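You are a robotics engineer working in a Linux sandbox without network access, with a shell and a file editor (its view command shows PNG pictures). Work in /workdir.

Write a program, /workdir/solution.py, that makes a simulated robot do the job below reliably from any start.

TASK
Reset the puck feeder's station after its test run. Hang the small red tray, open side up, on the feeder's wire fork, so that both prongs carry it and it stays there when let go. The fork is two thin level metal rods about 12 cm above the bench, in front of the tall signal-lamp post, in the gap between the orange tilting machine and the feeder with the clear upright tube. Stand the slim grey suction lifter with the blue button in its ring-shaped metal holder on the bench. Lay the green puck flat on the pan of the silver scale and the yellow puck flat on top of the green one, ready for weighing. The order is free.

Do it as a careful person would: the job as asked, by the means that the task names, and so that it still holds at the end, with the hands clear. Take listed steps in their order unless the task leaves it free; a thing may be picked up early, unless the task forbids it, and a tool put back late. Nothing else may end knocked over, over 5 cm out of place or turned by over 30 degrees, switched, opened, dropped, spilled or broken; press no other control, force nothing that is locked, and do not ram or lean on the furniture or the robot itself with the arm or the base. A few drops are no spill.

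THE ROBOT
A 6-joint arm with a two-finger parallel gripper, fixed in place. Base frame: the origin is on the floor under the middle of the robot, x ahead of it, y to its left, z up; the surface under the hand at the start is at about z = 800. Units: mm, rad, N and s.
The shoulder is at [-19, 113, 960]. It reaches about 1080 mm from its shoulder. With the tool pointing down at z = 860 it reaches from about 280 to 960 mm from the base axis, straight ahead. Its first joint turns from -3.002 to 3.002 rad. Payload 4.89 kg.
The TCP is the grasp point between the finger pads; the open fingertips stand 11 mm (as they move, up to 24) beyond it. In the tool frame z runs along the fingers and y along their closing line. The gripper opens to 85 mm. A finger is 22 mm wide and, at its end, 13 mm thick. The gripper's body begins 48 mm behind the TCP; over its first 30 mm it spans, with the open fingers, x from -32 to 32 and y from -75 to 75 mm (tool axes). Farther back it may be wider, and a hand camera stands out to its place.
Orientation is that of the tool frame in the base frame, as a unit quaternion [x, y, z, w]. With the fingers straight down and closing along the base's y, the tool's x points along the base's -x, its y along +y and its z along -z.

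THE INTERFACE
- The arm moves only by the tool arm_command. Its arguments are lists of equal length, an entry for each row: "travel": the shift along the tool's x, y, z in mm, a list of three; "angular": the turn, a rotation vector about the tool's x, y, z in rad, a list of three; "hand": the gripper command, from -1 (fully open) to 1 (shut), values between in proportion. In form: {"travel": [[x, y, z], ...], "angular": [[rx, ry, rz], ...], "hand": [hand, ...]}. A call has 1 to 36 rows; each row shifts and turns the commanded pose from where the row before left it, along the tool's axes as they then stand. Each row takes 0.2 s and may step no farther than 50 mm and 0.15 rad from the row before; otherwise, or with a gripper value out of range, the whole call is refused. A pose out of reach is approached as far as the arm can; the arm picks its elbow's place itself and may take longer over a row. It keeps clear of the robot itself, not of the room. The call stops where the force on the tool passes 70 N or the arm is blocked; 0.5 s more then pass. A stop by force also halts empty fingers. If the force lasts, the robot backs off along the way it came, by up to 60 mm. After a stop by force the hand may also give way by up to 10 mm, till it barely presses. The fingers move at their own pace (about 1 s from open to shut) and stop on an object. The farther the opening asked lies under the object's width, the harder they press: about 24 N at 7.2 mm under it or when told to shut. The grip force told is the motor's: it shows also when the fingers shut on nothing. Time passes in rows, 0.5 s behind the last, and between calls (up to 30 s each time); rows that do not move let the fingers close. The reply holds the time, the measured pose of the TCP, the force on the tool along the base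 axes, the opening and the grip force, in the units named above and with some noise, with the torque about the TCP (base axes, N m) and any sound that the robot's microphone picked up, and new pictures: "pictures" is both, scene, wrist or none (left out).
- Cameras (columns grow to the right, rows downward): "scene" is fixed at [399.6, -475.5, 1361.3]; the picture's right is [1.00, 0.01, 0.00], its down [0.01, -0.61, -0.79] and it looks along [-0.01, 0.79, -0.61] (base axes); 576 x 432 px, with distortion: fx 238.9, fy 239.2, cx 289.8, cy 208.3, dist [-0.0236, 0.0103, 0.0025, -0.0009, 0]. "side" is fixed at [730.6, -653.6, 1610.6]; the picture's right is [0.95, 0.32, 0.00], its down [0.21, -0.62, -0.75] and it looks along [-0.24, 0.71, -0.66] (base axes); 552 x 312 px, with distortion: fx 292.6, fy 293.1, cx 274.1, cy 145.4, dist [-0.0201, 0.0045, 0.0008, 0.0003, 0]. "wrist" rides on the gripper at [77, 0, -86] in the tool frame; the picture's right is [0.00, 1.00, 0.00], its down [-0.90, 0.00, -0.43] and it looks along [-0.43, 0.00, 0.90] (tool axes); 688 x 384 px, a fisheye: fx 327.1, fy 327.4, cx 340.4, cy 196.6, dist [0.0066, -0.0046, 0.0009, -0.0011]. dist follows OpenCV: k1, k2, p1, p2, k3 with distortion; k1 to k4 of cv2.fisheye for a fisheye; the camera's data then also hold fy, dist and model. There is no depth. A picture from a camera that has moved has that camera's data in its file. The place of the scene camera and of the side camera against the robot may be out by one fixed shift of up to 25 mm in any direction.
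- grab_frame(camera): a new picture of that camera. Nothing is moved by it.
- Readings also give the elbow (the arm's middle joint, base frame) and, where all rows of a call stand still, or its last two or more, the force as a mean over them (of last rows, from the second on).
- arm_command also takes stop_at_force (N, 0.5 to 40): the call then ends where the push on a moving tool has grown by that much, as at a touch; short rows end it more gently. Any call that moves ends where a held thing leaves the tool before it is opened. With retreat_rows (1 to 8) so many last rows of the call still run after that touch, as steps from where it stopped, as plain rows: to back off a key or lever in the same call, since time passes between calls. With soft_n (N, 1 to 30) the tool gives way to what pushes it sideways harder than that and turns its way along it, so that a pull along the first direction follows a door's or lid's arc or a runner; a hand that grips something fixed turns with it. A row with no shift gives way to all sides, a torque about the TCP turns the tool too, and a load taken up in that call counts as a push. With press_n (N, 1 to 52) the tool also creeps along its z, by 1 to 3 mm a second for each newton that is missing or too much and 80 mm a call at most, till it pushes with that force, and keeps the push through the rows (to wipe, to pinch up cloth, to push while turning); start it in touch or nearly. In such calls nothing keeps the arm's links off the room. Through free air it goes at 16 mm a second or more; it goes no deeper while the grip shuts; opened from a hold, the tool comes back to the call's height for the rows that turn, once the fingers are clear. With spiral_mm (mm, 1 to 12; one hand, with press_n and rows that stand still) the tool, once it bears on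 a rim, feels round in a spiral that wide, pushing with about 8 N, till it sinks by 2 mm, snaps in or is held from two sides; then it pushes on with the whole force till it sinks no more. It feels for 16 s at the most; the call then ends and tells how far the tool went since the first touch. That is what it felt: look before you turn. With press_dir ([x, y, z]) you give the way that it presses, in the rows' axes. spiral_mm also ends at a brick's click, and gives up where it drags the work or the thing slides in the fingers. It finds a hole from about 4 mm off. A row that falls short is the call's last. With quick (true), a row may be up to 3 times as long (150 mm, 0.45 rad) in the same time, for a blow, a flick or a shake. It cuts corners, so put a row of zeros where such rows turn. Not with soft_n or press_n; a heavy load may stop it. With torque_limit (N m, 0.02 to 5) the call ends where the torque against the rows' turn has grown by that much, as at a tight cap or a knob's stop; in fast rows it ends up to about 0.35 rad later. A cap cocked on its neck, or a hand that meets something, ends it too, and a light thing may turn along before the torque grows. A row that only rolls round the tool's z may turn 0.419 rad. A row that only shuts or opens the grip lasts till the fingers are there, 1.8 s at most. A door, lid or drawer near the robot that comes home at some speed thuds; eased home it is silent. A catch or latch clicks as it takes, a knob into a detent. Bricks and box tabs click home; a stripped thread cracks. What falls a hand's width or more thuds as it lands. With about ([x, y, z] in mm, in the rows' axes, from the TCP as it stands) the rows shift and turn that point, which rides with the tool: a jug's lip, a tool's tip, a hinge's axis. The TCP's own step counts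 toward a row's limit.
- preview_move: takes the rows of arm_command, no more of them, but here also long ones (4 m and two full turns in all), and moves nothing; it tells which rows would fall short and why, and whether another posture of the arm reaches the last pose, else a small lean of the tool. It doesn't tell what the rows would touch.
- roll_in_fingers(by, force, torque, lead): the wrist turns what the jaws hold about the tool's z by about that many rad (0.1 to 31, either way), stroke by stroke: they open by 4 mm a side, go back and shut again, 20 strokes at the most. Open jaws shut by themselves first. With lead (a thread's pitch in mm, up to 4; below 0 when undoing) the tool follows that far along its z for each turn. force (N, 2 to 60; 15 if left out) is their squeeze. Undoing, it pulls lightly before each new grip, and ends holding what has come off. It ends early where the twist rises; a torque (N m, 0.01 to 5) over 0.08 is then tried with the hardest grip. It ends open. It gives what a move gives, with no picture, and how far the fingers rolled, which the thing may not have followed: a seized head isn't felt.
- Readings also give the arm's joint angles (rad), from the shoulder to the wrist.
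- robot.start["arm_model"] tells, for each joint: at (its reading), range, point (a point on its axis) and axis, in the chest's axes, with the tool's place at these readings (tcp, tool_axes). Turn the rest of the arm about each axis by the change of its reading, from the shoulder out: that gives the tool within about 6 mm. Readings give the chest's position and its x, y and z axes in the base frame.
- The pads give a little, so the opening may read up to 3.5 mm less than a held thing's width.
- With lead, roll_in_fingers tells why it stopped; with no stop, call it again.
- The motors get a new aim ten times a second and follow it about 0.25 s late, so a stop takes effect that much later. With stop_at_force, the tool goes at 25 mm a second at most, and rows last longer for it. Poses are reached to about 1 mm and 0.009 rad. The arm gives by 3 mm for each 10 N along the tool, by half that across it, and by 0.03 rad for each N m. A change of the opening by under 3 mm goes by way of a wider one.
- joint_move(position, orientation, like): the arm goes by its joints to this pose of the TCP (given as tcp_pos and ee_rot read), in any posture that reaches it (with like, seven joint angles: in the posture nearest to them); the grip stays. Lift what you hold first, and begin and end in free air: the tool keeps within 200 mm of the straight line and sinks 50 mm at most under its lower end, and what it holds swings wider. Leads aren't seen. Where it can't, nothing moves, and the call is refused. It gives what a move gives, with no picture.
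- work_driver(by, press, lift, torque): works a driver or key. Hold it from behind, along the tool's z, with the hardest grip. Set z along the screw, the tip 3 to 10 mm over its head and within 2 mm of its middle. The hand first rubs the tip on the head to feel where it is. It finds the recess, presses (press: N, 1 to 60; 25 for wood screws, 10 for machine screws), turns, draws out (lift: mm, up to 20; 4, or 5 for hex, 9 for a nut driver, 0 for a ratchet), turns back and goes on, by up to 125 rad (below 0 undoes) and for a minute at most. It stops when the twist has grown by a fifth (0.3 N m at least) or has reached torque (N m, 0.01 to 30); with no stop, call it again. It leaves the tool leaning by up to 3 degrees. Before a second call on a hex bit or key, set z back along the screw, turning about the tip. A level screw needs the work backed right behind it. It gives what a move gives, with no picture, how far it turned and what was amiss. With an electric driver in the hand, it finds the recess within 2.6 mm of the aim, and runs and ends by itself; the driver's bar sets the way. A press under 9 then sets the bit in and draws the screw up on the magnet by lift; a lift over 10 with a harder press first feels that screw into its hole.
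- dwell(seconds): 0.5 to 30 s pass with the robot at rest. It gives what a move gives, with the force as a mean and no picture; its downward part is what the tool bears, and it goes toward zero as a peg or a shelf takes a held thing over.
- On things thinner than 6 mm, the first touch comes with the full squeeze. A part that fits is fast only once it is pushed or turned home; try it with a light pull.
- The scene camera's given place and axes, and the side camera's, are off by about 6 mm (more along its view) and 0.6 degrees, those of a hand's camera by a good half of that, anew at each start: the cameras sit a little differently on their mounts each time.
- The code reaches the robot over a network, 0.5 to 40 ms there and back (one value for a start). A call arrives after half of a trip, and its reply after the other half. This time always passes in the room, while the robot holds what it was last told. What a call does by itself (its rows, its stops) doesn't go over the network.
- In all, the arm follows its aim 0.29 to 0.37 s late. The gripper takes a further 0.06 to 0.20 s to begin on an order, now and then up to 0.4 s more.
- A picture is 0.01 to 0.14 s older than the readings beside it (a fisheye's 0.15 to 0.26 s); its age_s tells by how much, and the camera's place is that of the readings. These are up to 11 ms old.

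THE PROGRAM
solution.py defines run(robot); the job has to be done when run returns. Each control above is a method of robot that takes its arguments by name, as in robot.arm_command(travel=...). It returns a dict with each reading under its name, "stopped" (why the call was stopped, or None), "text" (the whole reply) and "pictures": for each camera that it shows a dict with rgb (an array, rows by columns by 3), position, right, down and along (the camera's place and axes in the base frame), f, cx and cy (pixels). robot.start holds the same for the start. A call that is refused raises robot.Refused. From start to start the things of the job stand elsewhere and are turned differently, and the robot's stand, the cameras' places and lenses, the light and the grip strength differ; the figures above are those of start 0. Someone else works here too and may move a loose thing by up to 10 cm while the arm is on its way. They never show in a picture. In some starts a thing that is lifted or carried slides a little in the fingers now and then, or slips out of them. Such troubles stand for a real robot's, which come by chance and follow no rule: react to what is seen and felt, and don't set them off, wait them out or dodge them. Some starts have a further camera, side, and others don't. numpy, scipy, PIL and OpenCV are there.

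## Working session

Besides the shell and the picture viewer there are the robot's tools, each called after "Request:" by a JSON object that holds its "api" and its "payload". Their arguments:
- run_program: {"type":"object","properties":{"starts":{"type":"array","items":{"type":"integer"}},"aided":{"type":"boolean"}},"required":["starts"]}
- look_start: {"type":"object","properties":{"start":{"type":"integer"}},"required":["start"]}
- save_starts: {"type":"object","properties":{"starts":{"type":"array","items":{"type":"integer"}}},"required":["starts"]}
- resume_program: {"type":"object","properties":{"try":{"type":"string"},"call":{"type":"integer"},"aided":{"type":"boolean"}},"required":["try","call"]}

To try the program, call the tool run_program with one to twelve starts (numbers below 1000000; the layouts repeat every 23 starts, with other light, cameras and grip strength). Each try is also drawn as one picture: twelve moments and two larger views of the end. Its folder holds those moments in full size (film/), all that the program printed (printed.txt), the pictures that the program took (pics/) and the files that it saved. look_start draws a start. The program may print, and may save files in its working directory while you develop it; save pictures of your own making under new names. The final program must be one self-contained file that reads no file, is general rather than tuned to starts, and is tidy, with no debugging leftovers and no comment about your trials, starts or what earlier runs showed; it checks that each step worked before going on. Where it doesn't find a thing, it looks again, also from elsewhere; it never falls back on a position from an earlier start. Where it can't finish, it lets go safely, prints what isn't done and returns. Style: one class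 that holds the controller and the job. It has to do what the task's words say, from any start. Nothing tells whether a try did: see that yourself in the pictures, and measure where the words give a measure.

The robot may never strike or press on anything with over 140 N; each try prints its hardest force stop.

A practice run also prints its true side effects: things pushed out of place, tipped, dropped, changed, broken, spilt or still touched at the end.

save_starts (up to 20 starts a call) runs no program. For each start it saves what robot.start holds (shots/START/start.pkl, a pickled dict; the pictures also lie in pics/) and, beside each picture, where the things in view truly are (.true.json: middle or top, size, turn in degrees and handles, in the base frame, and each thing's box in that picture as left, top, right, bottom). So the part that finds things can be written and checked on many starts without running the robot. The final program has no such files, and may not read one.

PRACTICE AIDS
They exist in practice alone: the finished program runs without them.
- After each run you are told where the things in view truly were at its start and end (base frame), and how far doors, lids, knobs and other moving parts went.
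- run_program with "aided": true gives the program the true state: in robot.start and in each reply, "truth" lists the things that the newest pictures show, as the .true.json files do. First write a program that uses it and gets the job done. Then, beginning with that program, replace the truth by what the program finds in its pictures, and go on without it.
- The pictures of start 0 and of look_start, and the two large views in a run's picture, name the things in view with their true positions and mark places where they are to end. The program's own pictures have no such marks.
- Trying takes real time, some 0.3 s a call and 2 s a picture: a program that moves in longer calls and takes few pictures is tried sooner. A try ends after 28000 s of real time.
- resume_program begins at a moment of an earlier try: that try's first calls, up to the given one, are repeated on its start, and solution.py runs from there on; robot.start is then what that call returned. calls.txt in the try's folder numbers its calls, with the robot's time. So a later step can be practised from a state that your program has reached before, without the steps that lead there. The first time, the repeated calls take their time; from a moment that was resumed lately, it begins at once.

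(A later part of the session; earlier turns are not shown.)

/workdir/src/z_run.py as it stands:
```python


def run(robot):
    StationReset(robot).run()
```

```bash
cd /workdir; cat $(ls -d runs/* | tail -1)/log.txt | cut -c1-250 | head -90
```

```text
   2    2.4    ! dwell [499.1, -250.5, 1270.6] F [-0.3, -0.4, 0.3] w 85.0 mean force: [-0.12, -0.02, 0.27]
   6    6.6    ! dwell [448.7, 259.2, 1271.6] F [-0.9, 0.2, 0.6] w 85.0 mean force: [0.08, -0.14, 0.22]
  10    9.4    ! dwell [528.7, 64.7, 1269.1] F [0.0, -0.3, -0.2] w 85.0 mean force: [-0.09, -0.23, 0.01]
  14   12.2    ! dwell [506.3, -145.6, 1269.8] F [-0.2, 0.0, 0.1] w 85.0 mean force: [0.24, 0.05, 0.02]
  16   13.3    ! arm_command [506.3, -145.6, 1269.7] F [-0.3, 0.6, -0.4] w 85.0 mean force: [0.12, 0.07, -0.12]
  19   18.4    ! dwell [500.5, -50.1, 1113.9] F [0.0, 0.2, -0.1] w 85.0 mean force: [0.07, 0.06, 0.13]
  23   21.6    ! dwell [718.9, 70.5, 1105.1] F [0.4, 0.0, -0.1] w 85.0 mean force: [-0.16, 0.21, -0.05]
  27   26.5    ! dwell [793.7, -101.9, 1102.2] F [0.1, 0.4, -0.1] w 85.0 mean force: [-0.07, -0.03, -0.13]
  31   30.6    ! dwell [665.6, -328.2, 999.4] F [-0.3, 0.5, 0.0] w 85.0 mean force: [0.18, -0.03, 0.0]
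  35   36.0    ! dwell [774.8, -349.1, 1027.0] F [-0.1, -0.1, 0.0] w 85.0 mean force: [-0.03, 0.21, 0.12]
  39   40.1    ! dwell [399.7, -213.5, 1100.7] F [0.9, 0.1, -0.2] w 85.0 mean force: [0.04, -0.01, -0.03]
  43   45.1    ! dwell [450.7, -189.8, 1094.7] F [0.0, -0.5, 0.3] w 85.0 mean force: [-0.01, -0.06, 0.1]
  44   45.1 note lifter pics 0 - 10 shares [0.57] at [ 707.4 -210.   864.5] slant 0.0 ERR [-0.6 -1.   0.5] true tilt 0
  44   45.1 note green puck pics 0 - 10 shares [0.89] at [ 760.6 -128.4  810. ] slant 0.0 ERR [-0.4 -1.4  0. ] true tilt 0
  44   45.1 note yellow puck pics 0 - 10 shares [0.9] at [754.1 166.2 810. ] slant 0.0 ERR [-0.9 -1.8  0. ] true tilt 0
  44   45.1 note tray pics 0 - 10 shares [1.0] at [503.6 -86.7 817.5] slant 0.0 ERR [-0.4 -1.7  0.5] true tilt 0 yawerr 0.2
  44   45.1 note scale pics 0 - 10 shares [] at [ 394.2 -356.   809. ] slant 0.0 ERR [-0.8  1.   0. ] true tilt 0
  44   45.1 note block tray pics 0 - 10 shares [0.97] at [ 630.  -379.   812.5] slant 0.0 ERR [-0.  -2.   4.5] true tilt 0
  44   45.1 PICK lifter False
  45   57.4    ! arm_command [450.7, -189.8, 1094.7] F [-0.1, -0.6, 0.5] w 60.7 mean force: [0.06, -0.1, -0.06]
  48   60.5    ! dwell [676.2, -218.9, 970.2] F [0.7, 0.0, -0.6] w 60.7 mean force: [-0.34, -0.37, 0.15]
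  49   60.5 note lifter pics 11 - 11 shares [0.6] at [ 705.9 -210.   864.5] slant 0.0 ERR [-2.1 -1.   0.5] true tilt 0
  54   69.0    ! arm_command [706.0, -209.7, 903.7] F [0.2, 0.2, -0.5] w 31.0 mean force: [0.18, 0.05, 0.26]
  55   70.9 picked [  30.4 -668.6  937.6   15.5   24.9] w 31.0 F [0.1, 0.3, -1.8] 22.6
  58   74.6    ! dwell [784.3, -320.3, 981.0] F [1.0, 0.2, -1.5] w 31.0 mean force: [-0.06, 0.17, -1.39]
  59   74.6 grip lifter pic 12 shares [0.55]
  59   74.6      moved [ 2.  -0.1 -1.9] [-0.1 -1.8  0. ] at [ 782.9 -321.5  942.7] slant 1.7 ERR [-3.1 -1.5  0.7] true tilt 1 | before:  [-1.8 -1.  -0.2] true tilt 1
  69   89.4    ! arm_command [787.0, -319.9, 912.3] F [0.1, 0.4, -0.1] w 31.0 stopped in row 27: the force on the tool changed by as much as was asked; the commanded pose now lies on the row's line, as far along as the tool got
  69   89.4 lower True dz 1.5 [ 126.7 -773.6  912.3   15.5   23.5] F [0.1, 0.4, -0.1]
  70   90.7    ! arm_command [787.0, -319.9, 912.4] F [0.6, 0.0, -0.3] w 51.2 mean force: [-0.04, -0.02, 0.1]
  71   93.8 released [ 103.1 -780.4  967.2   15.5   23.2]
  72   95.1    ! arm_command [763.4, -326.7, 967.2] F [0.2, 0.1, 0.6] w 85.1 mean force: [-0.03, -0.16, 0.08]
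  75   97.5    ! dwell [755.6, -330.7, 1086.4] F [0.9, -0.8, 0.6] w 85.1 mean force: [-0.53, 0.33, -0.13]
  79  101.5    ! dwell [738.8, -268.0, 1074.4] F [0.0, -0.7, -0.7] w 85.1 mean force: [0.07, -0.05, -0.02]
  80  101.5 note lifter pics 13 - 14 shares [0.5, 0.08, 0.15, 0.1, 0.14, 0.16, 0.2, 0.17, 0.39, 0.15, 0.17] at [ 786.6 -321.3  872.5] slant 0.0 ERR [-0.4 -0.3  0.5] true tilt 0
  83  112.4    ! dwell [735.3, 282.6, 1005.4] F [0.3, -0.1, 0.2] w 85.1 mean force: [-0.2, -0.25, -0.11]
  87  114.8    ! dwell [707.5, 303.6, 999.5] F [0.3, -0.2, 0.2] w 85.1 mean force: [-0.07, 0.13, 0.33]
  88  114.8 fork [660.2 453.8 925. ] [-0.8 -1.2  0. ] mount [-2.3  0.7 -6.7]
  88  114.8 PICK tray True
  89  131.2    ! arm_command [707.5, 303.6, 999.5] F [-0.3, -0.7, 0.0] w 29.6 mean force: [-0.14, -0.06, -0.15]
  92  136.6    ! dwell [430.1, -149.6, 898.1] F [-0.4, -0.3, 0.9] w 29.6 mean force: [-0.02, -0.09, -0.3]
  93  136.6 note tray pics 17 - 17 shares [1.0] at [503.5 -85.6 817.5] slant 0.0 ERR [-0.5 -0.6  0.5] true tilt 0 yawerr 0.0
 101  155.4    ! arm_command [474.5, -138.0, 840.7] F [0.2, 0.5, 0.4] w 2.7 mean force: [0.1, 0.1, 0.19]
 102  157.3 picked [-209.3 -599.1  868.7   15.3   37.9] w 2.7 F [-0.2, 0.3, -0.2] 18.4
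 105  164.9    ! dwell [715.8, 272.1, 979.9] F [0.1, 0.0, -0.5] w 2.7 mean force: [-0.21, 0.09, -0.71]
 106  164.9 grip tray pic 18 shares [0.99]
 106  164.9      moved [-0.6  0.6 -0.4] [-0.4 -1.8  0. ] at [670.3 312.8 958.9] slant 1.8 ERR [-0.7 -0.2  1.9] true tilt 0 yawerr 0.2 | before:  [ 0.2 -0.9 -0.3] true tilt 0 yawerr -0.0
 110  168.5    ! arm_command [717.4, 282.5, 976.5] F [-0.2, 0.6, -0.9] w 2.7 stopped in row 5: the force on the tool changed by as much as was asked; the commanded pose now lies on the row's line, as far along as the tool got
 112  170.6    ! dwell [718.1, 269.8, 975.1] F [-0.1, 0.7, -0.5] w 2.7 mean force: [-0.07, -0.21, -0.74]
 113  170.6 grip tray pic 19 shares [0.95]
 113  170.6      moved [0.  0.3 0.4] [-0.2  0.4 -0. ] at [672.4 310.  952.2] slant 0.6 ERR [-1.6  0.   1.2] true tilt 2 yawerr 1.1 | before:  [-1.2  0.1  1.8] true tilt 2 yawerr 1.0
 118  181.8    ! arm_command [704.6, 409.9, 967.2] F [0.1, 0.7, -1.1] w 2.7 stopped in row 9: the force on the tool changed by as much as was asked; the commanded pose now lies on the row's line, as far along as the tool got
 118  181.8 lower True dz 2.2 [ 43.9 -43.8 967.2  91.5  36.8] F [0.1, 0.7, -1.1]
 119  183.6    ! arm_command [705.1, 410.7, 967.0] F [1.2, -0.6, 0.5] w 16.1 mean force: [0.16, 0.05, -0.2]
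 120  186.7 released [  43.6  -79.1 1015.3   91.6   36.8]
 121  188.6    ! arm_command [704.2, 374.6, 1015.4] F [0.7, 0.1, -0.5] w 85.3 mean force: [0.0, 0.07, -0.03]
 124  191.0    ! dwell [737.3, 283.5, 1001.1] F [0.0, 0.4, 0.2] w 85.3 mean force: [0.04, -0.11, 0.17]
 128  193.4    ! dwell [704.6, 304.2, 1000.7] F [-0.2, 0.4, 0.7] w 85.3 mean force: [0.0, 0.13, 0.0]
 129  193.4 note tray pics 20 - 21 shares [0.77, 0.89, 0.42, 0.41] at [659.8 447.1 943.9] slant 0.8 ERR [-0.2 -3.9  1.9] true tilt 0 yawerr -0.1
 129  193.4 PICK green puck False
 130  195.4    ! arm_command [704.6, 304.2, 1000.7] F [-0.1, 0.3, 0.2] w 76.4 mean force: [0.16, -0.24, 0.05]
 133  199.6    ! dwell [759.7, -131.1, 899.7] F [0.8, 0.3, 0.5] w 76.4 mean force: [0.0, -0.09, -0.3]
 134  199.6 note green puck pics 22 - 22 shares [1.0] at [ 760.5 -127.4  810. ] slant 0.0 ERR [-0.5 -0.4  0. ] true tilt 0
 139  208.8    ! arm_command [760.9, -127.8, 822.8] F [0.4, 0.4, -0.2] w 54.0 mean force: [0.0, -0.19, 0.0]
 140  210.7 picked [ 100.4 -580.4  860.9   89.9   -0. ] w 54.0 F [0.8, -0.3, -0.6] 22.7
 143  215.9    ! dwell [394.7, -340.4, 868.0] F [-0.5, 0.9, -0.7] w 54.0 mean force: [0.2, 0.08, -0.5]
 144  215.9 grip green puck pic 23 shares [0.79, 0.78, 0.79, 0.78, 0.79, 0.78, 0.79, 0.65, 0.79, 0.8]
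 144  215.9      moved [ 0.9 -0.2  0.1] [ 0.1 -3.1  0. ] at [ 394.6 -340.3  855.1] slant 2.8 ERR [-0.4 -0.3  0.1] true tilt 0 | before:  [-0.6 -0.1  0.2] true tilt 0
 154  226.7    ! arm_command [395.0, -336.5, 842.2] F [-0.3, -0.3, 0.5] w 54.0 stopped in row 7: the force on the tool changed by as much as was asked; the commanded pose now lies on the row's line, as far along as the tool got
 154  226.7 lower True dz 1.3 [-265.3 -790.4  842.2   90.5   -3.3] F [-0.3, -0.3, 0.5]
 155  228.0    ! arm_command [395.0, -336.5, 842.2] F [0.5, 0.2, 0.3] w 74.1 mean force: [-0.16, -0.13, -0.11]
 156  231.1 released [-265.6 -788.3  903.1   90.5   -3.1]
 157  232.4    ! arm_command [394.7, -334.4, 903.1] F [0.0, 0.0, 0.0] w 85.2 mean force: [0.21, 0.04, 0.11]
 160  235.1    ! dwell [392.3, -367.7, 1038.0] F [-0.5, 0.9, -0.1] w 85.2 mean force: [-0.08, -0.48, 0.21]
 164  239.2    ! dwell [337.1, -366.7, 1028.3] F [0.0, 0.7, -0.3] w 85.2 mean force: [-0.22, 0.06, 0.14]
 165  239.2 note green puck pics 24 - 25 shares [0.98] at [ 394.6 -336.7  828. ] slant 0.0 ERR [-0.4 -0.7 -0. ] true tilt 0
 165  239.2 note scale pics 24 - 25 shares [] at [ 394.5 -357.4  809. ] slant 0.0 ERR [-0.5 -0.4  0. ] true tilt 0
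 165  239.2 PICK yellow puck False
 166  241.1    ! arm_command [337.1, -366.7, 1028.3] F [0.3, 0.7, -0.6] w 76.2 mean force: [-0.14, 0.01, 0.28]
 169  246.5    ! dwell [770.0, 174.7, 897.1] F [0.5, 0.4, 0.3] w 76.2 mean force: [0.05, -0.02, -0.13]
 170  246.5 note yellow puck pics 26 - 26 shares [1.0] at [747.7 244.6 810. ] slant 0.0 ERR [-0.3 -0.4  0. ] true tilt 0
 171  247.7    ! arm_command [770.0, 174.8, 897.1] F [-0.4, 0.0, 0.1] w 76.2 mean force: [-0.01, 0.05, -0.28]
 174  251.5    ! dwell [770.1, 230.2, 899.2] F [0.0, -0.2, 0.0] w 76.2 mean force: [-0.18, 0.13, -0.13]
 175  251.5 note yellow puck pics 27 - 27 shares [1.0] at [747.9 244.5 810. ] slant 0.0 ERR [-0.1 -0.5  0. ] true tilt 0
 181  261.6    ! arm_command [752.5, 242.5, 825.6] F [-0.3, 0.9, -1.0] w 54.0 mean force: [-0.06, 0.0, 0.09]
 182  263.5 picked [ 103.8 -217.3  860.7  -30.1  -20. ] w 54.0 F [-1.0, -0.2, -0.1] 22.9
 185  270.9    ! dwell [438.1, -360.9, 895.7] F [0.5, 0.7, -1.6] w 54.0 mean force: [0.11, 0.16, -0.46]
 186  270.9 grip yellow puck pic 28 shares [1.0]
 186  270.9      moved [ 0.4 -0.1  0.7] [-0.  -1.4 -0. ] at [ 433.2 -358.9  879.5] slant 1.4 ERR [ 0.2 -0.9 -0.5] true tilt 0 | before:  [ 0.5 -0.9  0.1] true tilt 0
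 186  270.9 note green puck pics 28 - 28 shares [0.82] at [ 395.  -336.9  828. ] slant 0.0 ERR [-0.  -0.9 -0. ] true tilt 0
```

```bash
cd /workdir && ls && cat build.sh && wc -l src/*.py dev/log.py && cat src/a_geometry.py
```

```text
__pycache__
build.sh
cal.py
cal0.npy
cam.py
dev
grid.py
kin.py
mont.py
pics
runs
shots
solution.py
src
start0
tab.py
tab2.py
#!/bin/bash
# usage: build.sh [tail file]
cd /workdir
cat src/a_geometry.py src/b_vision.py src/c_control.py ${1:-src/z_run.py} > solution.py
python3 -m py_compile solution.py && wc -l solution.py
  235 src/a_geometry.py
  338 src/b_vision.py
  631 src/c_control.py
    4 src/z_run.py
   68 dev/log.py
 1276 total
"""Reset the puck feeder's station: lifter into its holder, pucks onto the scale, tray onto the fork.

Lengths are in mm and angles in rad.  A tool pose is (x, y, z, heading, lean): the fingers close
along a level line, and their tips lean from straight down toward the heading, away from the hand
camera.  The pose of a thing is a 4 x 4 matrix with its origin in the middle of its underside.
The station's own frame has its origin under the fork, x away from the robot and y along the
bench's slots toward the fence; where that frame lies is found anew in the pictures.
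"""
import contextlib
import itertools
from types import SimpleNamespace

import cv2
import numpy as np
from scipy.optimize import least_squares
from scipy.spatial.transform import Rotation

DEG = np.pi / 180
BENCH = 800.0
FULLY_OPEN = 85.0
CAMERA_AT = np.array([77.0, 0.0, -86.0])
LOOKOUT_HEIGHT = 1270.0
MAST_SWING = 108 * DEG  # of the first joint, to the right, where the arm meets the mast on its stand
SIGHT_ANGLE = 17 * DEG  # from the tool's z to a line of sight that passes clear of the fingers


# ---------------------------------------------------------------- geometry

def unit(vector):
    return vector / np.maximum(np.linalg.norm(vector, axis=-1, keepdims=True), 1e-9)


def wrap(angle):
    return (angle + np.pi) % (2 * np.pi) - np.pi


def frame(position=(0, 0, 0), turn=(0, 0, 0)):
    """The 4 x 4 pose with this position and rotation vector."""
    matrix = np.eye(4)
    matrix[:3, :3] = Rotation.from_rotvec(np.array(turn, float)).as_matrix()
    matrix[:3, 3] = position
    return matrix


def apply(matrix, points):
    return np.asarray(points, float) @ matrix[:3, :3].T + matrix[:3, 3]


def heading_of(matrix, column=0):
    return np.arctan2(matrix[1, column], matrix[0, column])


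def slant_of(matrix):
    """The angle between a thing's own z and the vertical."""
    return np.arccos(np.clip(matrix[2, 2], -1, 1))


def tool_axes(poses):
    """The rotation matrices of tool poses."""
    poses = np.asarray(poses, float)
    ch, sh, cl, sl = np.cos(poses[..., 3]), np.sin(poses[..., 3]), np.cos(poses[..., 4]), np.sin(poses[..., 4])
    rows = [[-ch * cl, -sh, ch * sl], [-sh * cl, ch, sh * sl], [-sl, 0 * sl, -cl]]
    return np.stack([np.stack(row, -1) for row in rows], -2)


def tool_frame(pose):
    matrix = frame(pose[:3])
    matrix[:3, :3] = tool_axes(pose)
    return matrix


def shifted(pose, back=0.0, up=0.0):
    """Tool poses drawn back along the fingers and raised."""
    result = np.array(pose, float)
    result[..., :3] += np.array([0, 0, up]) - back * tool_axes(pose)[..., 2]
    return result


def aimed(point, headings, leans, back=0.0):
    """Tool poses at every heading and lean whose fingers point at this point, `back` short of it."""
    heading, lean = (values.ravel() for values in np.meshgrid(headings, leans, indexing="ij"))
    poses = np.c_[np.tile(point, (len(lean), 1)), heading, lean]
    return shifted(poses, np.resize(back, len(lean))[:, None])


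def interpolate(corners, step, turn_step):
    """Tool poses along a polyline, in steps no longer than those given."""
    poses = [corners[0]]
    for a, b in zip(corners, corners[1:]):
        count = max(np.linalg.norm(b[:3] - a[:3]) / step, np.linalg.norm(b[3:] - a[3:]) / turn_step, 1)
        poses += list(np.linspace(a, b, int(np.ceil(count)) + 1)[1:])
    return np.array(poses)


def prism(place, size, radius=0.0):
    """A solid about the middle of `place` whose edges along z are rounded."""
    return place, np.array(size, float) / 2, radius


def block(x, y, z, radius=0.0):
    """An upright solid between these bounds."""
    return prism(frame(np.mean([x, y, z], 1)), np.ptp([x, y, z], 1), radius)


def distance_to(solid, points):
    place, half, radius = solid
    local = np.abs((points - place[:3, 3]) @ place[:3, :3]) - half
    x, y, z = local[..., 0] + radius, local[..., 1] + radius, local[..., 2]
    flat = np.hypot(np.maximum(x, 0), np.maximum(y, 0)) + np.minimum(np.maximum(x, y), 0) - radius
    return np.hypot(np.maximum(flat, 0), np.maximum(z, 0)) + np.minimum(np.maximum(flat, z), 0)


def outline(size, radius, heights):
    """Points round a rounded rectangle, or a circle, at each of these heights."""
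    angle = (np.arange(48) + 0.5) * np.pi / 24
    ring = np.c_[np.cos(angle), np.sin(angle)]
    ring = radius * ring + np.sign(ring) * (np.array(size) / 2 - radius)
    return np.array([[x, y, z] for z in heights for x, y in ring])


def circle(radius, *heights):
    return outline((2 * radius, 2 * radius), radius, heights)


def finger_reach(opening):
    """How far the fingertips stand beyond the TCP."""
    return np.sqrt(57 ** 2 - (opening / 2 - 6) ** 2) - 33


def short_of(height, width, leans):
    """How far short of a point at this height the TCP must stay for the shut fingers to clear the floor."""
    return finger_reach(width) + (3 + 11 * np.abs(np.sin(leans)) - height) / np.cos(leans)


def hand_balls(opening):
    """Balls (x, y, z, radius) that cover the hand, in the tool frame; the fingers come first."""
    half, tip = opening / 2, finger_reach(opening)
    balls = [(x, s * (half + 6.5), tip - z, 7) for s in (-1, 1) for x in (-5, 5) for z in (7, 19, 31)]
    for s in (-1, 1):
        balls += [(0, s * (half + 16), tip - 57, 16), (0, s * (half / 2 + 18), -55, 19), (0, s * 20, -80, 21),
                  (0, s * 70, -42, 8), (0, s * 66, -66, 8), (0, s * 62, -95, 9)]
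        balls += [(-53, s * 15, z, 2) for z in (-89, -110, -130)]
    balls += [(0, 0, z, 39) for z in (-115, -145, -175, -205, -235, -262)]
    return np.array(balls + [(84, 0, -100, 21), (55, 0, -120, 10)], float)


FINGER_BALLS = 12


# ---------------------------------------------------------------- the station and its things

CRADLE = frame((-137, -136, 1057), (0, 41 * DEG, 0))
FIXTURES = {
    "cradle": prism(CRADLE, (167, 314, 60)),
    "cradle flange": prism(CRADLE @ frame((0, -79, 38)), (72, 72, 18), 36),
    "cradle gearbox": prism(frame((-137, -328, 1057), (90 * DEG, 0, 0)), (102, 102, 72), 51),
    "cradle motor": block((-203, -118), (-368, -300), (850, 1090), 15),
    "cradle upright": block((-222, -50), (-330, -295), (800, 930)),
    "cradle neck": block((-190, -90), (-330, -295), (930, 1060)),
    "cradle frame": block((-222, -50), (-330, 60), (800, 845)),
    "cradle foot": block((-233, -38), (-352, 75), (800, 814)),
    "feeder head": block((39, 340), (-40, 40), (1033, 1078)),
    "feeder sensor": block((88, 125), (-58, -40), (1030, 1055)),
    "feeder tube": block((43, 113), (-35, 35), (1078, 1260), 35),
    "feeder column": block((132, 245), (-48, 48), (800, 1035)),
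    "feeder foot": block((72, 292), (-98, 98), (800, 814)),
    "feeder handle": block((130, 230), (-137, -60), (800, 848)),
    "lamp post": block((-5, 40), (82, 125), (800, 1800)),
    "fence": block((-400, 1000), (150, 200), (800, 1250)),
    "rack": block((335, 700), (-150, 100), (800, 1150)),
    "pocket table": block((266, 620), (-540, -230), (970, 990)),
    "pocket table load": block((280, 620), (-520, -245), (990, 1030)),
    "pocket table foot": block((292, 620), (-515, -225), (800, 970)),
    "pendant": block((224, 480), (-797, -688), (800, 1015)),
    "pendant foot": block((282, 430), (-740, -648), (800, 900)),
    "holder": block((101, 147), (-798, -748), (800, 867), 15),
    "holder foot": block((102, 146), (-764, -720), (800, 809)),
}
LOOSE_THINGS_BOUND = block((-400, 330), (-1000, -150), (800, 945))
BENCH_EDGE = -365.0
WORK_AREA = (-420, 400), (-1090, 120)
SPARE_AREA = (-260, 180), (-640, -400)
HUBS = list(itertools.product((-230, -90, 50, 140), (-300, -440, -560)))
SURVEY = [  # what is looked at (x, y), from how far, at what heading and slant in degrees
    (-150, -470, 420, 80, 15), (130, -330, 420, 40, 25), (140, -560, 400, -50, 10), (124, -775, 330, 5, 42),
    (124, -775, 330, -100, 5), (-250, -700, 400, -75, 15), (-250, -660, 400, 20, 0)]
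WIDE_SURVEY = [
    (-280, -380, 380, 60, 30), (30, -120, 380, 100, 45), (250, -180, 380, 50, 50), (300, -400, 340, 0, 58),
    (280, -600, 380, 10, 40), (200, -900, 420, -50, 35), (-100, -930, 420, -80, 30), (0, -550, 420, 0, 0)]
FORK_VIEWS = [  # tool poses, with the angles in degrees
    (75, -170, 1000, 110, 35), (45, -150, 1000, 92, 36), (70, -230, 1000, 102, 38), (50, -190, 1030, 95, 30)]

HOLDER_AT = np.array([124.0, -775.0, BENCH])
HOLDER_BORE, HOLDER_RIM = 18.0, 66.0
SEAT_HEIGHT = 8.0  # of the lifter's suction cup above the bench when the holder carries it
PRONG_X, PRONG_TOP, PRONG_TIP_RISE = 29.0, 925.0, 6.0
FORK_LEAN = 38 * DEG  # at which the hand fits between the cradle's flange and the feeder's head

PUCK_RADIUS, PUCK_HEIGHT = 27.0, 20.0
TRAY_SIZE, TRAY_WALL = (120.0, 90.0, 35.0), 2.8
LIFTER_RADIUS, LIFTER_SHOULDER, LIFTER_BAND, LIFTER_HEAD, LIFTER_TOP = 15.0, 33.5, 118.5, 122.0, 133.0
LIFTER_GRIP = 103.0
SCALE_SIZE, PAN_OFFSET = (170.0, 220.0, 18.0), 18.0

SIZES = {  # overall size and the radius of the upright edges
    "lifter": ((31, 31, LIFTER_TOP), 15.5),
    "green puck": ((54, 54, PUCK_HEIGHT), PUCK_RADIUS),
    "yellow puck": ((54, 54, PUCK_HEIGHT), PUCK_RADIUS),
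    "tray": (TRAY_SIZE, 8.5),
    "scale": (SCALE_SIZE, 15.0),
    "block tray": ((200, 140, 25), 8.0),
}
SUPPORTS = {  # heights above the bench at which a thing's underside may rest
    "green puck": (0, SCALE_SIZE[2], SCALE_SIZE[2] + PUCK_HEIGHT),
    "yellow puck": (0, SCALE_SIZE[2], SCALE_SIZE[2] + PUCK_HEIGHT),
    "tray": (0, PRONG_TOP - BENCH),
    "block tray": (0,),
}
GRIPS = {  # the opening beforehand, the width when held, and how far that may be off
    "lifter": (60.0, 30.0, 3.5), "green puck": (76.0, 53.5, 4.0), "yellow puck": (76.0, 53.5, 4.0),
    "tray": (30.0, 3.0, 1.8),
}
PUCK = np.r_[circle(PUCK_RADIUS, 1, PUCK_HEIGHT - 1), circle(PUCK_RADIUS - 1, 0, PUCK_HEIGHT)]
PARTS = {  # the convex parts whose outlines show in a layer of a picture
    "lifter": [("dark", np.r_[circle(12, 33.5, 129), circle(15, 38, 125)]), ("blue", circle(15.3, 113.5, 123.5)),
               ("dark", np.r_[circle(9, 0, 2), circle(6, 12)]), ("blue", circle(9.3, 129, LIFTER_TOP))],
    "green puck": [("green", PUCK)],
    "yellow puck": [("yellow", PUCK)],
    "tray": [("red", np.r_[outline((120.3, 90.3), 8.5, (2, 34.3)), outline((117, 87), 7, (0,))])],
    "block tray": [("blue", outline((200, 140), 8, (0, 16)))],
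}


def middle_of(name, place):
    return apply(place, (0, 0, SIZES[name][0][2] / 2))
```

```bash
cd /workdir && cat src/b_vision.py
```

```text
# ---------------------------------------------------------------- pictures

HUES = {  # middle and half range of the hue in degrees, least saturation
    "red": (354, 11, 0.45), "orange": (17, 11, 0.5), "yellow": (45, 13, 0.5),
    "green": (135, 32, 0.35), "blue": (208, 22, 0.4),
}


def project(shot, points):
    """The pixels at which the hand's fisheye shows these points."""
    local = (np.asarray(points, float) - shot.camera[:3, 3]) @ shot.camera[:3, :3]
    across = np.hypot(local[..., 0], local[..., 1]) + 1e-9
    angle = np.arctan2(across, local[..., 2])
    bent = angle * np.polyval([*shot.dist[::-1], 1], np.minimum(angle, 1.3) ** 2)
    return local[..., :2] * (bent / across)[..., None] * shot.focal + shot.centre


def local_rays(shot, pixels):
    """The directions of pixels in the camera's own axes."""
    flat = (np.asarray(pixels, float) - shot.centre) / shot.focal
    bent = angle = np.linalg.norm(flat, axis=-1, keepdims=True) + 1e-9
    for _ in range(4):
        angle = bent / np.polyval([*shot.dist[::-1], 1], angle ** 2)
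    return np.concatenate([flat / bent * np.sin(angle), np.cos(angle)], -1)


def sample(image, pixels):
    """The image's values at these pixels, and zero outside it."""
    pixels = np.asarray(pixels, np.float32)
    grid = pixels.reshape(-1, pixels.shape[-2], 2)
    return cv2.remap(image, grid, None, cv2.INTER_LINEAR).reshape(pixels.shape[:-1])


def clear_view(shot):
    """1 where the picture shows the room, 0 on the hand and outside the lens's circle."""
    mask = np.zeros(shot.rgb.shape[:2], np.uint8)
    cv2.circle(mask, tuple(int(c) for c in shot.centre), int(1.06 * shot.focal[0]), 1, -1)
    half, tip = shot.opening / 2, finger_reach(shot.opening)
    parts = [((-11, 11), (half, half + 9), (tip - 38, tip)),
             ((-14, 14), (half + 1, half + 15), (tip - 46, tip - 24)),
             ((-20, 20), (half + 1, half + 33), (tip - 72, tip - 44)),
             ((-20, 20), (2, half + 10), (-90, tip - 62)),
             ((-7, 7), (60, 79), (-95, -35))]
    for side, bounds in itertools.product((-1, 1), parts):
        corners = np.array(list(itertools.product(*bounds))) * (1, side, 1)
        pixels = project(shot, apply(shot.tool, corners))
        cv2.fillConvexPoly(mask, cv2.convexHull(np.round(pixels).astype(np.int32)), 0)
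    return cv2.erode(mask, np.ones((9, 9), np.uint8), borderValue=0).astype(np.float32)


def white_level(shots):
    """The colour of the bright grey bench, to take out exposure and colour cast."""
    pixels = np.concatenate([shot.rgb[shot.clear > 0][::7] for shot in shots]).astype(np.float32)
    top = pixels.max(1)
    return np.median(pixels[(top > np.median(top)) & (top < 245) & (np.ptp(pixels, axis=1) < 0.3 * top)], axis=0)


def layer(shot, kind):
    """How much each pixel looks like a colour of HUES, 'bright', 'dark' or 'edges'."""
    if kind not in shot.layers:
        rgb = shot.rgb.astype(np.float32) / shot.white
        if kind == "bright":
            image = rgb.mean(2)
        elif kind == "dark":
            image = np.clip(1 - rgb.max(2), 0, 1)
        elif kind == "edges":
            grey = np.log(cv2.GaussianBlur(rgb.mean(2), (0, 0), 0.8) + 0.15)
            image = np.clip(np.hypot(cv2.Sobel(grey, -1, 1, 0), cv2.Sobel(grey, -1, 0, 1)) * 2 - 0.15, 0, 1)
        else:
            hue, saturation, value = cv2.split(cv2.cvtColor(cv2.GaussianBlur(rgb, (0, 0), 0.6), cv2.COLOR_RGB2HSV))
            middle, span, least = HUES[kind]
            off = np.abs((hue - middle + 180) % 360 - 180)
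            core = ((off < span) & (saturation > least) & (value > 0.17)).astype(np.uint8)
            chroma = saturation * value * (off < span + 12)
            near = cv2.dilate(chroma * core, np.ones((5, 5), np.uint8))
            image = np.clip(chroma / np.maximum(near, 0.1), 0, 1) * (near > 0)
        shot.layers[kind] = image.astype(np.float32)
    return shot.layers[kind]


def mean_over(shots, kind, points, least=1):
    """A layer's mean over the pictures that show these points, and how many do."""
    total = count = 0
    for shot in shots:
        pixels = project(shot, points)
        seen = sample(shot.clear, pixels)
        total, count = total + seen * sample(layer(shot, kind), pixels), count + seen
    return total / np.maximum(count, least), count


def plane(place, x, y, z, step):
    """A level grid of points in the frame `place`: rows along its y, columns along its x."""
    gx, gy = np.meshgrid(np.arange(x[0], x[1] + 1e-6, step), np.arange(y[0], y[1] + 1e-6, step))
    return apply(place, np.stack([gx, gy, np.full_like(gx, z)], -1))


def slot_heading(shots):
    """The direction across the bench's slots, away from the robot."""
    angles, weights = [], []
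    for shot in shots:
        grid = plane(frame(shot.camera[:3, 3] * (1, 1, 0)), (-350, 350), (-350, 350), BENCH, 2.0)
        pixels = project(shot, grid)
        image = cv2.GaussianBlur(sample(layer(shot, "bright"), pixels), (0, 0), 1.0)
        seen = cv2.erode(sample(shot.clear, pixels), np.ones((9, 9), np.uint8)) > 0.9
        slope = cv2.Scharr(image, -1, 1, 0) + 1j * cv2.Scharr(image, -1, 0, 1)
        doubled = cv2.blur((slope ** 2).real, (9, 9)) + 1j * cv2.blur((slope ** 2).imag, (9, 9))
        angles.append(np.angle(doubled[seen]))
        weights.append(np.sqrt(np.abs(doubled[seen])))
    angles, weights = np.concatenate(angles), np.concatenate(weights)
    counts, edges = np.histogram(angles, 90, (-np.pi, np.pi), weights=weights)
    best = edges[counts.argmax()] + np.pi / 90
    for width in (6 * DEG, 4 * DEG, 3 * DEG, 3 * DEG):
        off = wrap(angles - best)
        best += np.average(off, weights=weights * np.exp(-(off / width) ** 2))
    return wrap(best) / 2


def mount_error(shots):
    """How the hand camera truly sits against its given place, from features seen in several pictures."""
    sift = cv2.SIFT_create(contrastThreshold=0.015, enable_precise_upscale=True)
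    features = []
    for shot in shots:
        grey = np.clip(150 * layer(shot, "bright"), 0, 255).astype(np.uint8)
        keys, codes = sift.detectAndCompute(grey, cv2.erode(shot.clear, np.ones((9, 9))).astype(np.uint8))
        features.append((local_rays(shot, [key.pt for key in keys]), np.sqrt(codes / codes.sum(1, keepdims=True))))
    places = np.array([shot.given for shot in shots])
    matches = []
    for (i, (rays_i, codes_i)), (j, (rays_j, codes_j)) in itertools.combinations(enumerate(features), 2):
        unlike = 1 - codes_i @ codes_j.T
        partner, (best, second) = unlike.argmin(1), np.partition(unlike, 1, axis=1)[:, :2].T
        u, v = rays_i @ places[i, :3, :3].T, rays_j[partner] @ places[j, :3, :3].T
        base, normal = places[j, :3, 3] - places[i, :3, 3], np.cross(u, v)
        spread = np.linalg.norm(normal, axis=1) + 1e-9
        ranges = np.array([(np.cross(base, w) * normal).sum(1) / spread ** 2 for w in (v, u)])
        good = ((unlike.argmin(0)[partner] == np.arange(len(u))) & (best < 0.7 * second) & (spread > 0.08)
                & (ranges.min(0) > 100) & (ranges.max(0) < 900) & (np.abs(normal @ base) < 20 * spread)
                & (places[i, 2, 3] + ranges[0] * u[:, 2] > BENCH - 20))
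        matches += [(i, j, *rays_i[k], *rays_j[partner[k]], np.hypot(*ranges[:, k])) for k in np.flatnonzero(good)]
    if len(matches) < 40:
        return np.eye(4)
    matches = np.array(matches)
    first, second = matches[:, :2].astype(int).T

    def misses(error):
        true = places @ frame(error[:3], error[3:])
        u = np.einsum("nij,nj->ni", true[first, :3, :3], matches[:, 2:5])
        v = np.einsum("nij,nj->ni", true[second, :3, :3], matches[:, 5:8])
        gap = ((true[second, :3, 3] - true[first, :3, 3]) * unit(np.cross(u, v))).sum(1)
        return np.r_[gap / matches[:, 8] / 0.001, error[:3] / 4, error[3:] / 0.007]

    error = np.zeros(6)
    for scale in (5, 2, 1):
        error = least_squares(misses, error, loss="cauchy", f_scale=scale, x_scale=[1] * 3 + [0.003] * 3).x
    return frame(error[:3], error[3:])


def stencil(size, radius, step, bands, turn=0.0):
    """A filter that weighs bands (from, to, weight) of the distance outward from a rounded rectangle."""
    reach = step * np.ceil((np.hypot(*size) / 2 + bands[-1][1]) / step)
    grid = plane(frame(turn=(0, 0, -turn)), (-reach, reach), (-reach, reach), 0, step)
    outward = distance_to(prism(np.eye(4), (*size, 1e4), radius), grid)
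    masks = [(outward >= low) & (outward < high) for low, high, _ in bands]
    return sum(band[2] * mask / mask.sum() for band, mask in zip(bands, masks)).astype(np.float32)


def best_match(image, grid, kernel):
    """The point of the grid at which a filter answers most, and that answer."""
    answer = cv2.filter2D(image.astype(np.float32), -1, kernel)
    row, column = np.unravel_index(answer.argmax(), answer.shape)
    near = np.s_[max(row - 2, 0):row + 3, max(column - 2, 0):column + 3]
    weights = np.maximum(answer[near] - np.median(answer[near]), 1e-9)
    return np.average(grid[near].reshape(-1, 3), 0, weights.ravel()), answer.max()


def holder_ring(shots, station, reach, step):
    """The middle of the holder's bright rim, and how plainly it shows."""
    x, y, _ = HOLDER_AT
    grid = plane(station, (x - reach, x + reach), (y - reach, y + reach), BENCH + HOLDER_RIM, step)
    bright, _ = mean_over(shots, "bright", grid)
    ring = stencil((2 * HOLDER_BORE,) * 2, HOLDER_BORE, step, [(-5, -1, -0.6), (0.5, 3.5, 1), (5, 9, -0.4)])
    return best_match(bright, grid, ring)


def outline_edges(shot, kind, body, place, reach):
    """Points of a convex body's outline, their normals, and the nearby edge pixels (nan where none shows)."""
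    sight = apply(place, body) - shot.camera[:3, 3]
    ahead = unit(sight.mean(0))
    flat = sight @ np.linalg.svd(ahead[None])[2][1:].T / np.maximum(sight @ ahead, 1)[:, None]
    order = cv2.convexHull(flat.astype(np.float32), returnPoints=False).ravel()
    order = np.r_[order, order[0]]
    along = np.r_[0, np.cumsum(np.linalg.norm(np.diff(flat[order], axis=0), axis=1))]
    marks = np.linspace(0, along[-1], int(np.clip(along[-1] * shot.focal[0] / 3, 16, 120)), endpoint=False)
    points = np.stack([np.interp(marks, along, column) for column in body[order].T], -1)
    pixels = project(shot, apply(place, points))
    normals = unit(np.roll(pixels, 1, 0) - np.roll(pixels, -1, 0))[:, ::-1] * (1, -1)
    normals *= np.sign((normals * (pixels - pixels.mean(0))).sum())
    steps = np.arange(-reach - 2, reach + 2.1, 0.5)
    probes = pixels[:, None] + steps[:, None] * normals[:, None]
    seen = sample(shot.clear, probes).min(1) > 0.9
    values = sample(layer(shot, kind), probes)
    drop = cv2.filter2D(values, -1, np.array([[1, 1, 1, 1, 0, -1, -1, -1, -1]], np.float32) / 4)[:, 3:-3]
    steps = steps[3:-3]
    peak = (drop * (1 - 0.3 * np.abs(steps) / reach))[:, 1:-1].argmax(1) + 1
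    before, top, after = (drop[np.arange(len(peak)), peak + k] for k in (-1, 0, 1))
    offset = steps[peak] + np.clip(0.25 * (before - after) / np.minimum(before - 2 * top + after, -1e-6), -0.5, 0.5)
    offset[top < 0.15] = np.nan
    return points[seen], normals[seen], (pixels + offset[:, None] * normals)[seen]


def fit_outline(shots, name, place, pivot, spread):
    """Fit a thing's outline to the pictures, starting from `place`.

    `spread` holds its likely shifts along and turns about the axes of `pivot`; zero holds one fixed.
    Returns the pose and the share of the outline in view that lies on an edge.
    """
    spread, relative = np.array(spread, float), np.linalg.inv(pivot) @ place
    basis = np.diag(spread)[spread > 0]
    values = np.zeros(len(basis))

    def pose_of(values):
        change = values @ basis
        return pivot @ frame(change[:3], change[3:]) @ relative

    def misses(values):
        pose = pose_of(values)
        return np.concatenate([((project(shot, apply(pose, points)) - edges) * normals).sum(1)
                               for shot, points, normals, edges in found])

    def costs(values):
        off = np.nan_to_num(misses(values))
        return np.r_[off / (1 + (3 * off / reach) ** 2) ** 0.35, values]

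    ranges = [np.linalg.norm(shot.camera[:3, 3] - place[:3, 3]) for shot in shots]
    middle = apply(place, [(0, 0, SIZES[name][0][2] / 2)])
    hidden = [sample(shot.clear, project(shot, middle))[0] < 0.5 for shot in shots]
    shots = [shots[k] for k in np.lexsort((ranges, hidden))[:5]]
    zoom = max(250 / min(ranges), 1)
    for reach in np.round(np.array([12, 7, 4, 2]) * zoom):
        found = [(shot, *outline_edges(shot, kind, body, pose_of(values), reach))
                 for shot in shots for kind, body in PARTS[name]]
        values = least_squares(costs, values, max_nfev=10).x
    hits = np.abs(misses(values)) < 1.5 * zoom
    return pose_of(values), hits.sum() / max(len(hits), 25)


def best_flat(shots, kind, name, bands, area, height, turn_step=15):
    """How well a level thing shows in a layer at this height, and the pose of its middle there."""
    size, radius = SIZES[name]
    grid = plane(*area, BENCH + height, 4.0)
    image, _ = mean_over(shots, kind, grid, least=min(len(shots), 2))
    found = []
    for turn in np.arange(0, 180, turn_step) * DEG if size[0] != size[1] else [0.0]:
        middle, answer = best_match(image, grid, stencil(size[:2], radius, 4.0, bands, turn))
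        found.append((answer, frame(middle, (0, 0, turn + heading_of(area[0])))))
    return max(found, key=lambda match: match[0])


def find_scale(shots, area):
    """The scale is a smooth plate among the slots; its y points away from the display and the tare button."""
    answer, place = best_flat(shots, "edges", "scale", [(-200, -6, -1.5), (-3, 3, 1)], area, SCALE_SIZE[2], 5)
    ends = [mean_over(shots, "edges", plane(place, (-70, 70), (y - 14, y + 14), 0, 2.0))[0].mean() for y in (-86, 86)]
    turn = np.pi if ends[1] > ends[0] else 0.0
    return place @ frame((0, 0, -SCALE_SIZE[2]), (0, 0, turn)) if answer > 0.35 else None


def flat_guesses(shots, name, area, supports):
    """Likely poses of a flat coloured thing, one for each height that it may rest at."""
    middle = 0.7 * SIZES[name][0][2]
    found = [best_flat(shots, PARTS[name][0][0], name, [(-100, -2, 1), (6, 18, -1)], area, support + middle)
             for support in supports]
    found.sort(key=lambda match: -match[0])
    return [place @ frame((0, 0, -middle)) for answer, place in found if answer > 0.25]


def lifter_guesses(shots, area):
    """Likely poses of the lifter, standing and then lying: a blue spot at the end of a slim dark body."""
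    lying = [frame(turn=(0, 0, turn)) @ frame(turn=(0, np.pi / 2, 0)) for turn in np.arange(0, 360, 10) * DEG]
    cases = [([np.eye(4)], LIFTER_TOP, (LIFTER_TOP, LIFTER_TOP + SEAT_HEIGHT), 9, 0.0),
             (lying, LIFTER_HEAD, (LIFTER_RADIUS + 5,), 13, 1.0)]
    for attitudes, head, heights, radius, flank in cases:
        spot_filter = stencil((2 * radius,) * 2, radius, 3.0, [(-radius, -1, 1), (5, 15, -1)])
        probes = [[(0, side, z - head) for z in (45, 62, 80, 98)] for side in (-8, 0, 8, -24, 24)]
        found = []
        for height in heights:
            grid = plane(*area, BENCH + height, 3.0)
            spot = cv2.filter2D(mean_over(shots, "blue", grid, least=min(len(shots), 2))[0], -1, spot_filter).ravel()
            best = np.argsort(spot)[-500:]
            heads = grid.reshape(-1, 3)[best]
            for attitude in attitudes:
                dark, _ = mean_over(shots, "dark", heads[:, None, None] + apply(attitude, probes))
                band, _ = mean_over(shots, "blue", heads + apply(attitude, (0, 0, LIFTER_BAND - head)))
                body = dark[:, :3].mean(2).min(1) + dark[:, :3].mean(1).min(1) - flank * dark[:, 3:].mean((1, 2))
                scores = spot[best] * body * (1 + band)
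                found += [(scores[k], heads[k], attitude) for k in np.argsort(scores)[-60:]]
        tried = []
        for _, point, attitude in sorted(found, key=lambda match: -match[0]):
            if len(tried) < 3 and all(np.linalg.norm(point - other) > 15 for other in tried):
                tried.append(point)
                yield frame(point) @ attitude @ frame((0, 0, -head))


def prong_offset(shots, station):
    """How far along the station's x the fork's two bright rods lie from where they are expected, or None."""
    grid = plane(station, (-60, 60), (-54, 20), PRONG_TOP - 0.5, 0.5)
    profile = np.median(mean_over(shots, "bright", grid)[0], 0)
    across = np.linspace(-60, 60, len(profile))
    offsets = np.arange(-20, 20, 0.25)
    rods = [np.interp(offsets + x, across, profile) for x in PRONG_X * np.array([[-1], [1]]).repeat(3) + (0, -4, 4) * 2]
    ridges = np.minimum(rods[0] - (rods[1] + rods[2]) / 2, rods[3] - (rods[4] + rods[5]) / 2)
    return offsets[ridges.argmax()] if ridges.max() > 0.07 else None


def find_thing(shots, name, area, last=None):
    """A thing's pose as these pictures show it, or None.  With `last`, it is taken to rest as it did there."""
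    if name == "scale":
        return find_scale(shots, area)
    if name == "lifter":
        guesses, enough, plain = lifter_guesses(shots, area), 0.42, 0.5
    else:
        supports = SUPPORTS[name] if last is None else [last[2, 3] - BENCH]
        guesses, enough, plain = flat_guesses(shots, name, area, supports), 0.5, 0.8
    best, best_share = None, enough
    for guess in guesses:
        if last is not None and abs(guess[2, 3] - last[2, 3]) > 4:
            guess[2, 3] = last[2, 3]
        pivot = frame(middle_of(name, guess))
        place, share = fit_outline(shots, name, guess, pivot, (8, 8, 0, 0, 0, 0.15))
        if last is None and share < plain:
            free, free_share = fit_outline(shots, name, place, pivot, (8, 8, 8, 0.15, 0.15, 0.15))
            if free_share - 0.1 > share:
                place, share = free, free_share - 0.1
        if share > best_share:
            best, best_share = place, share
        if best_share > plain:
            break
    return best
```

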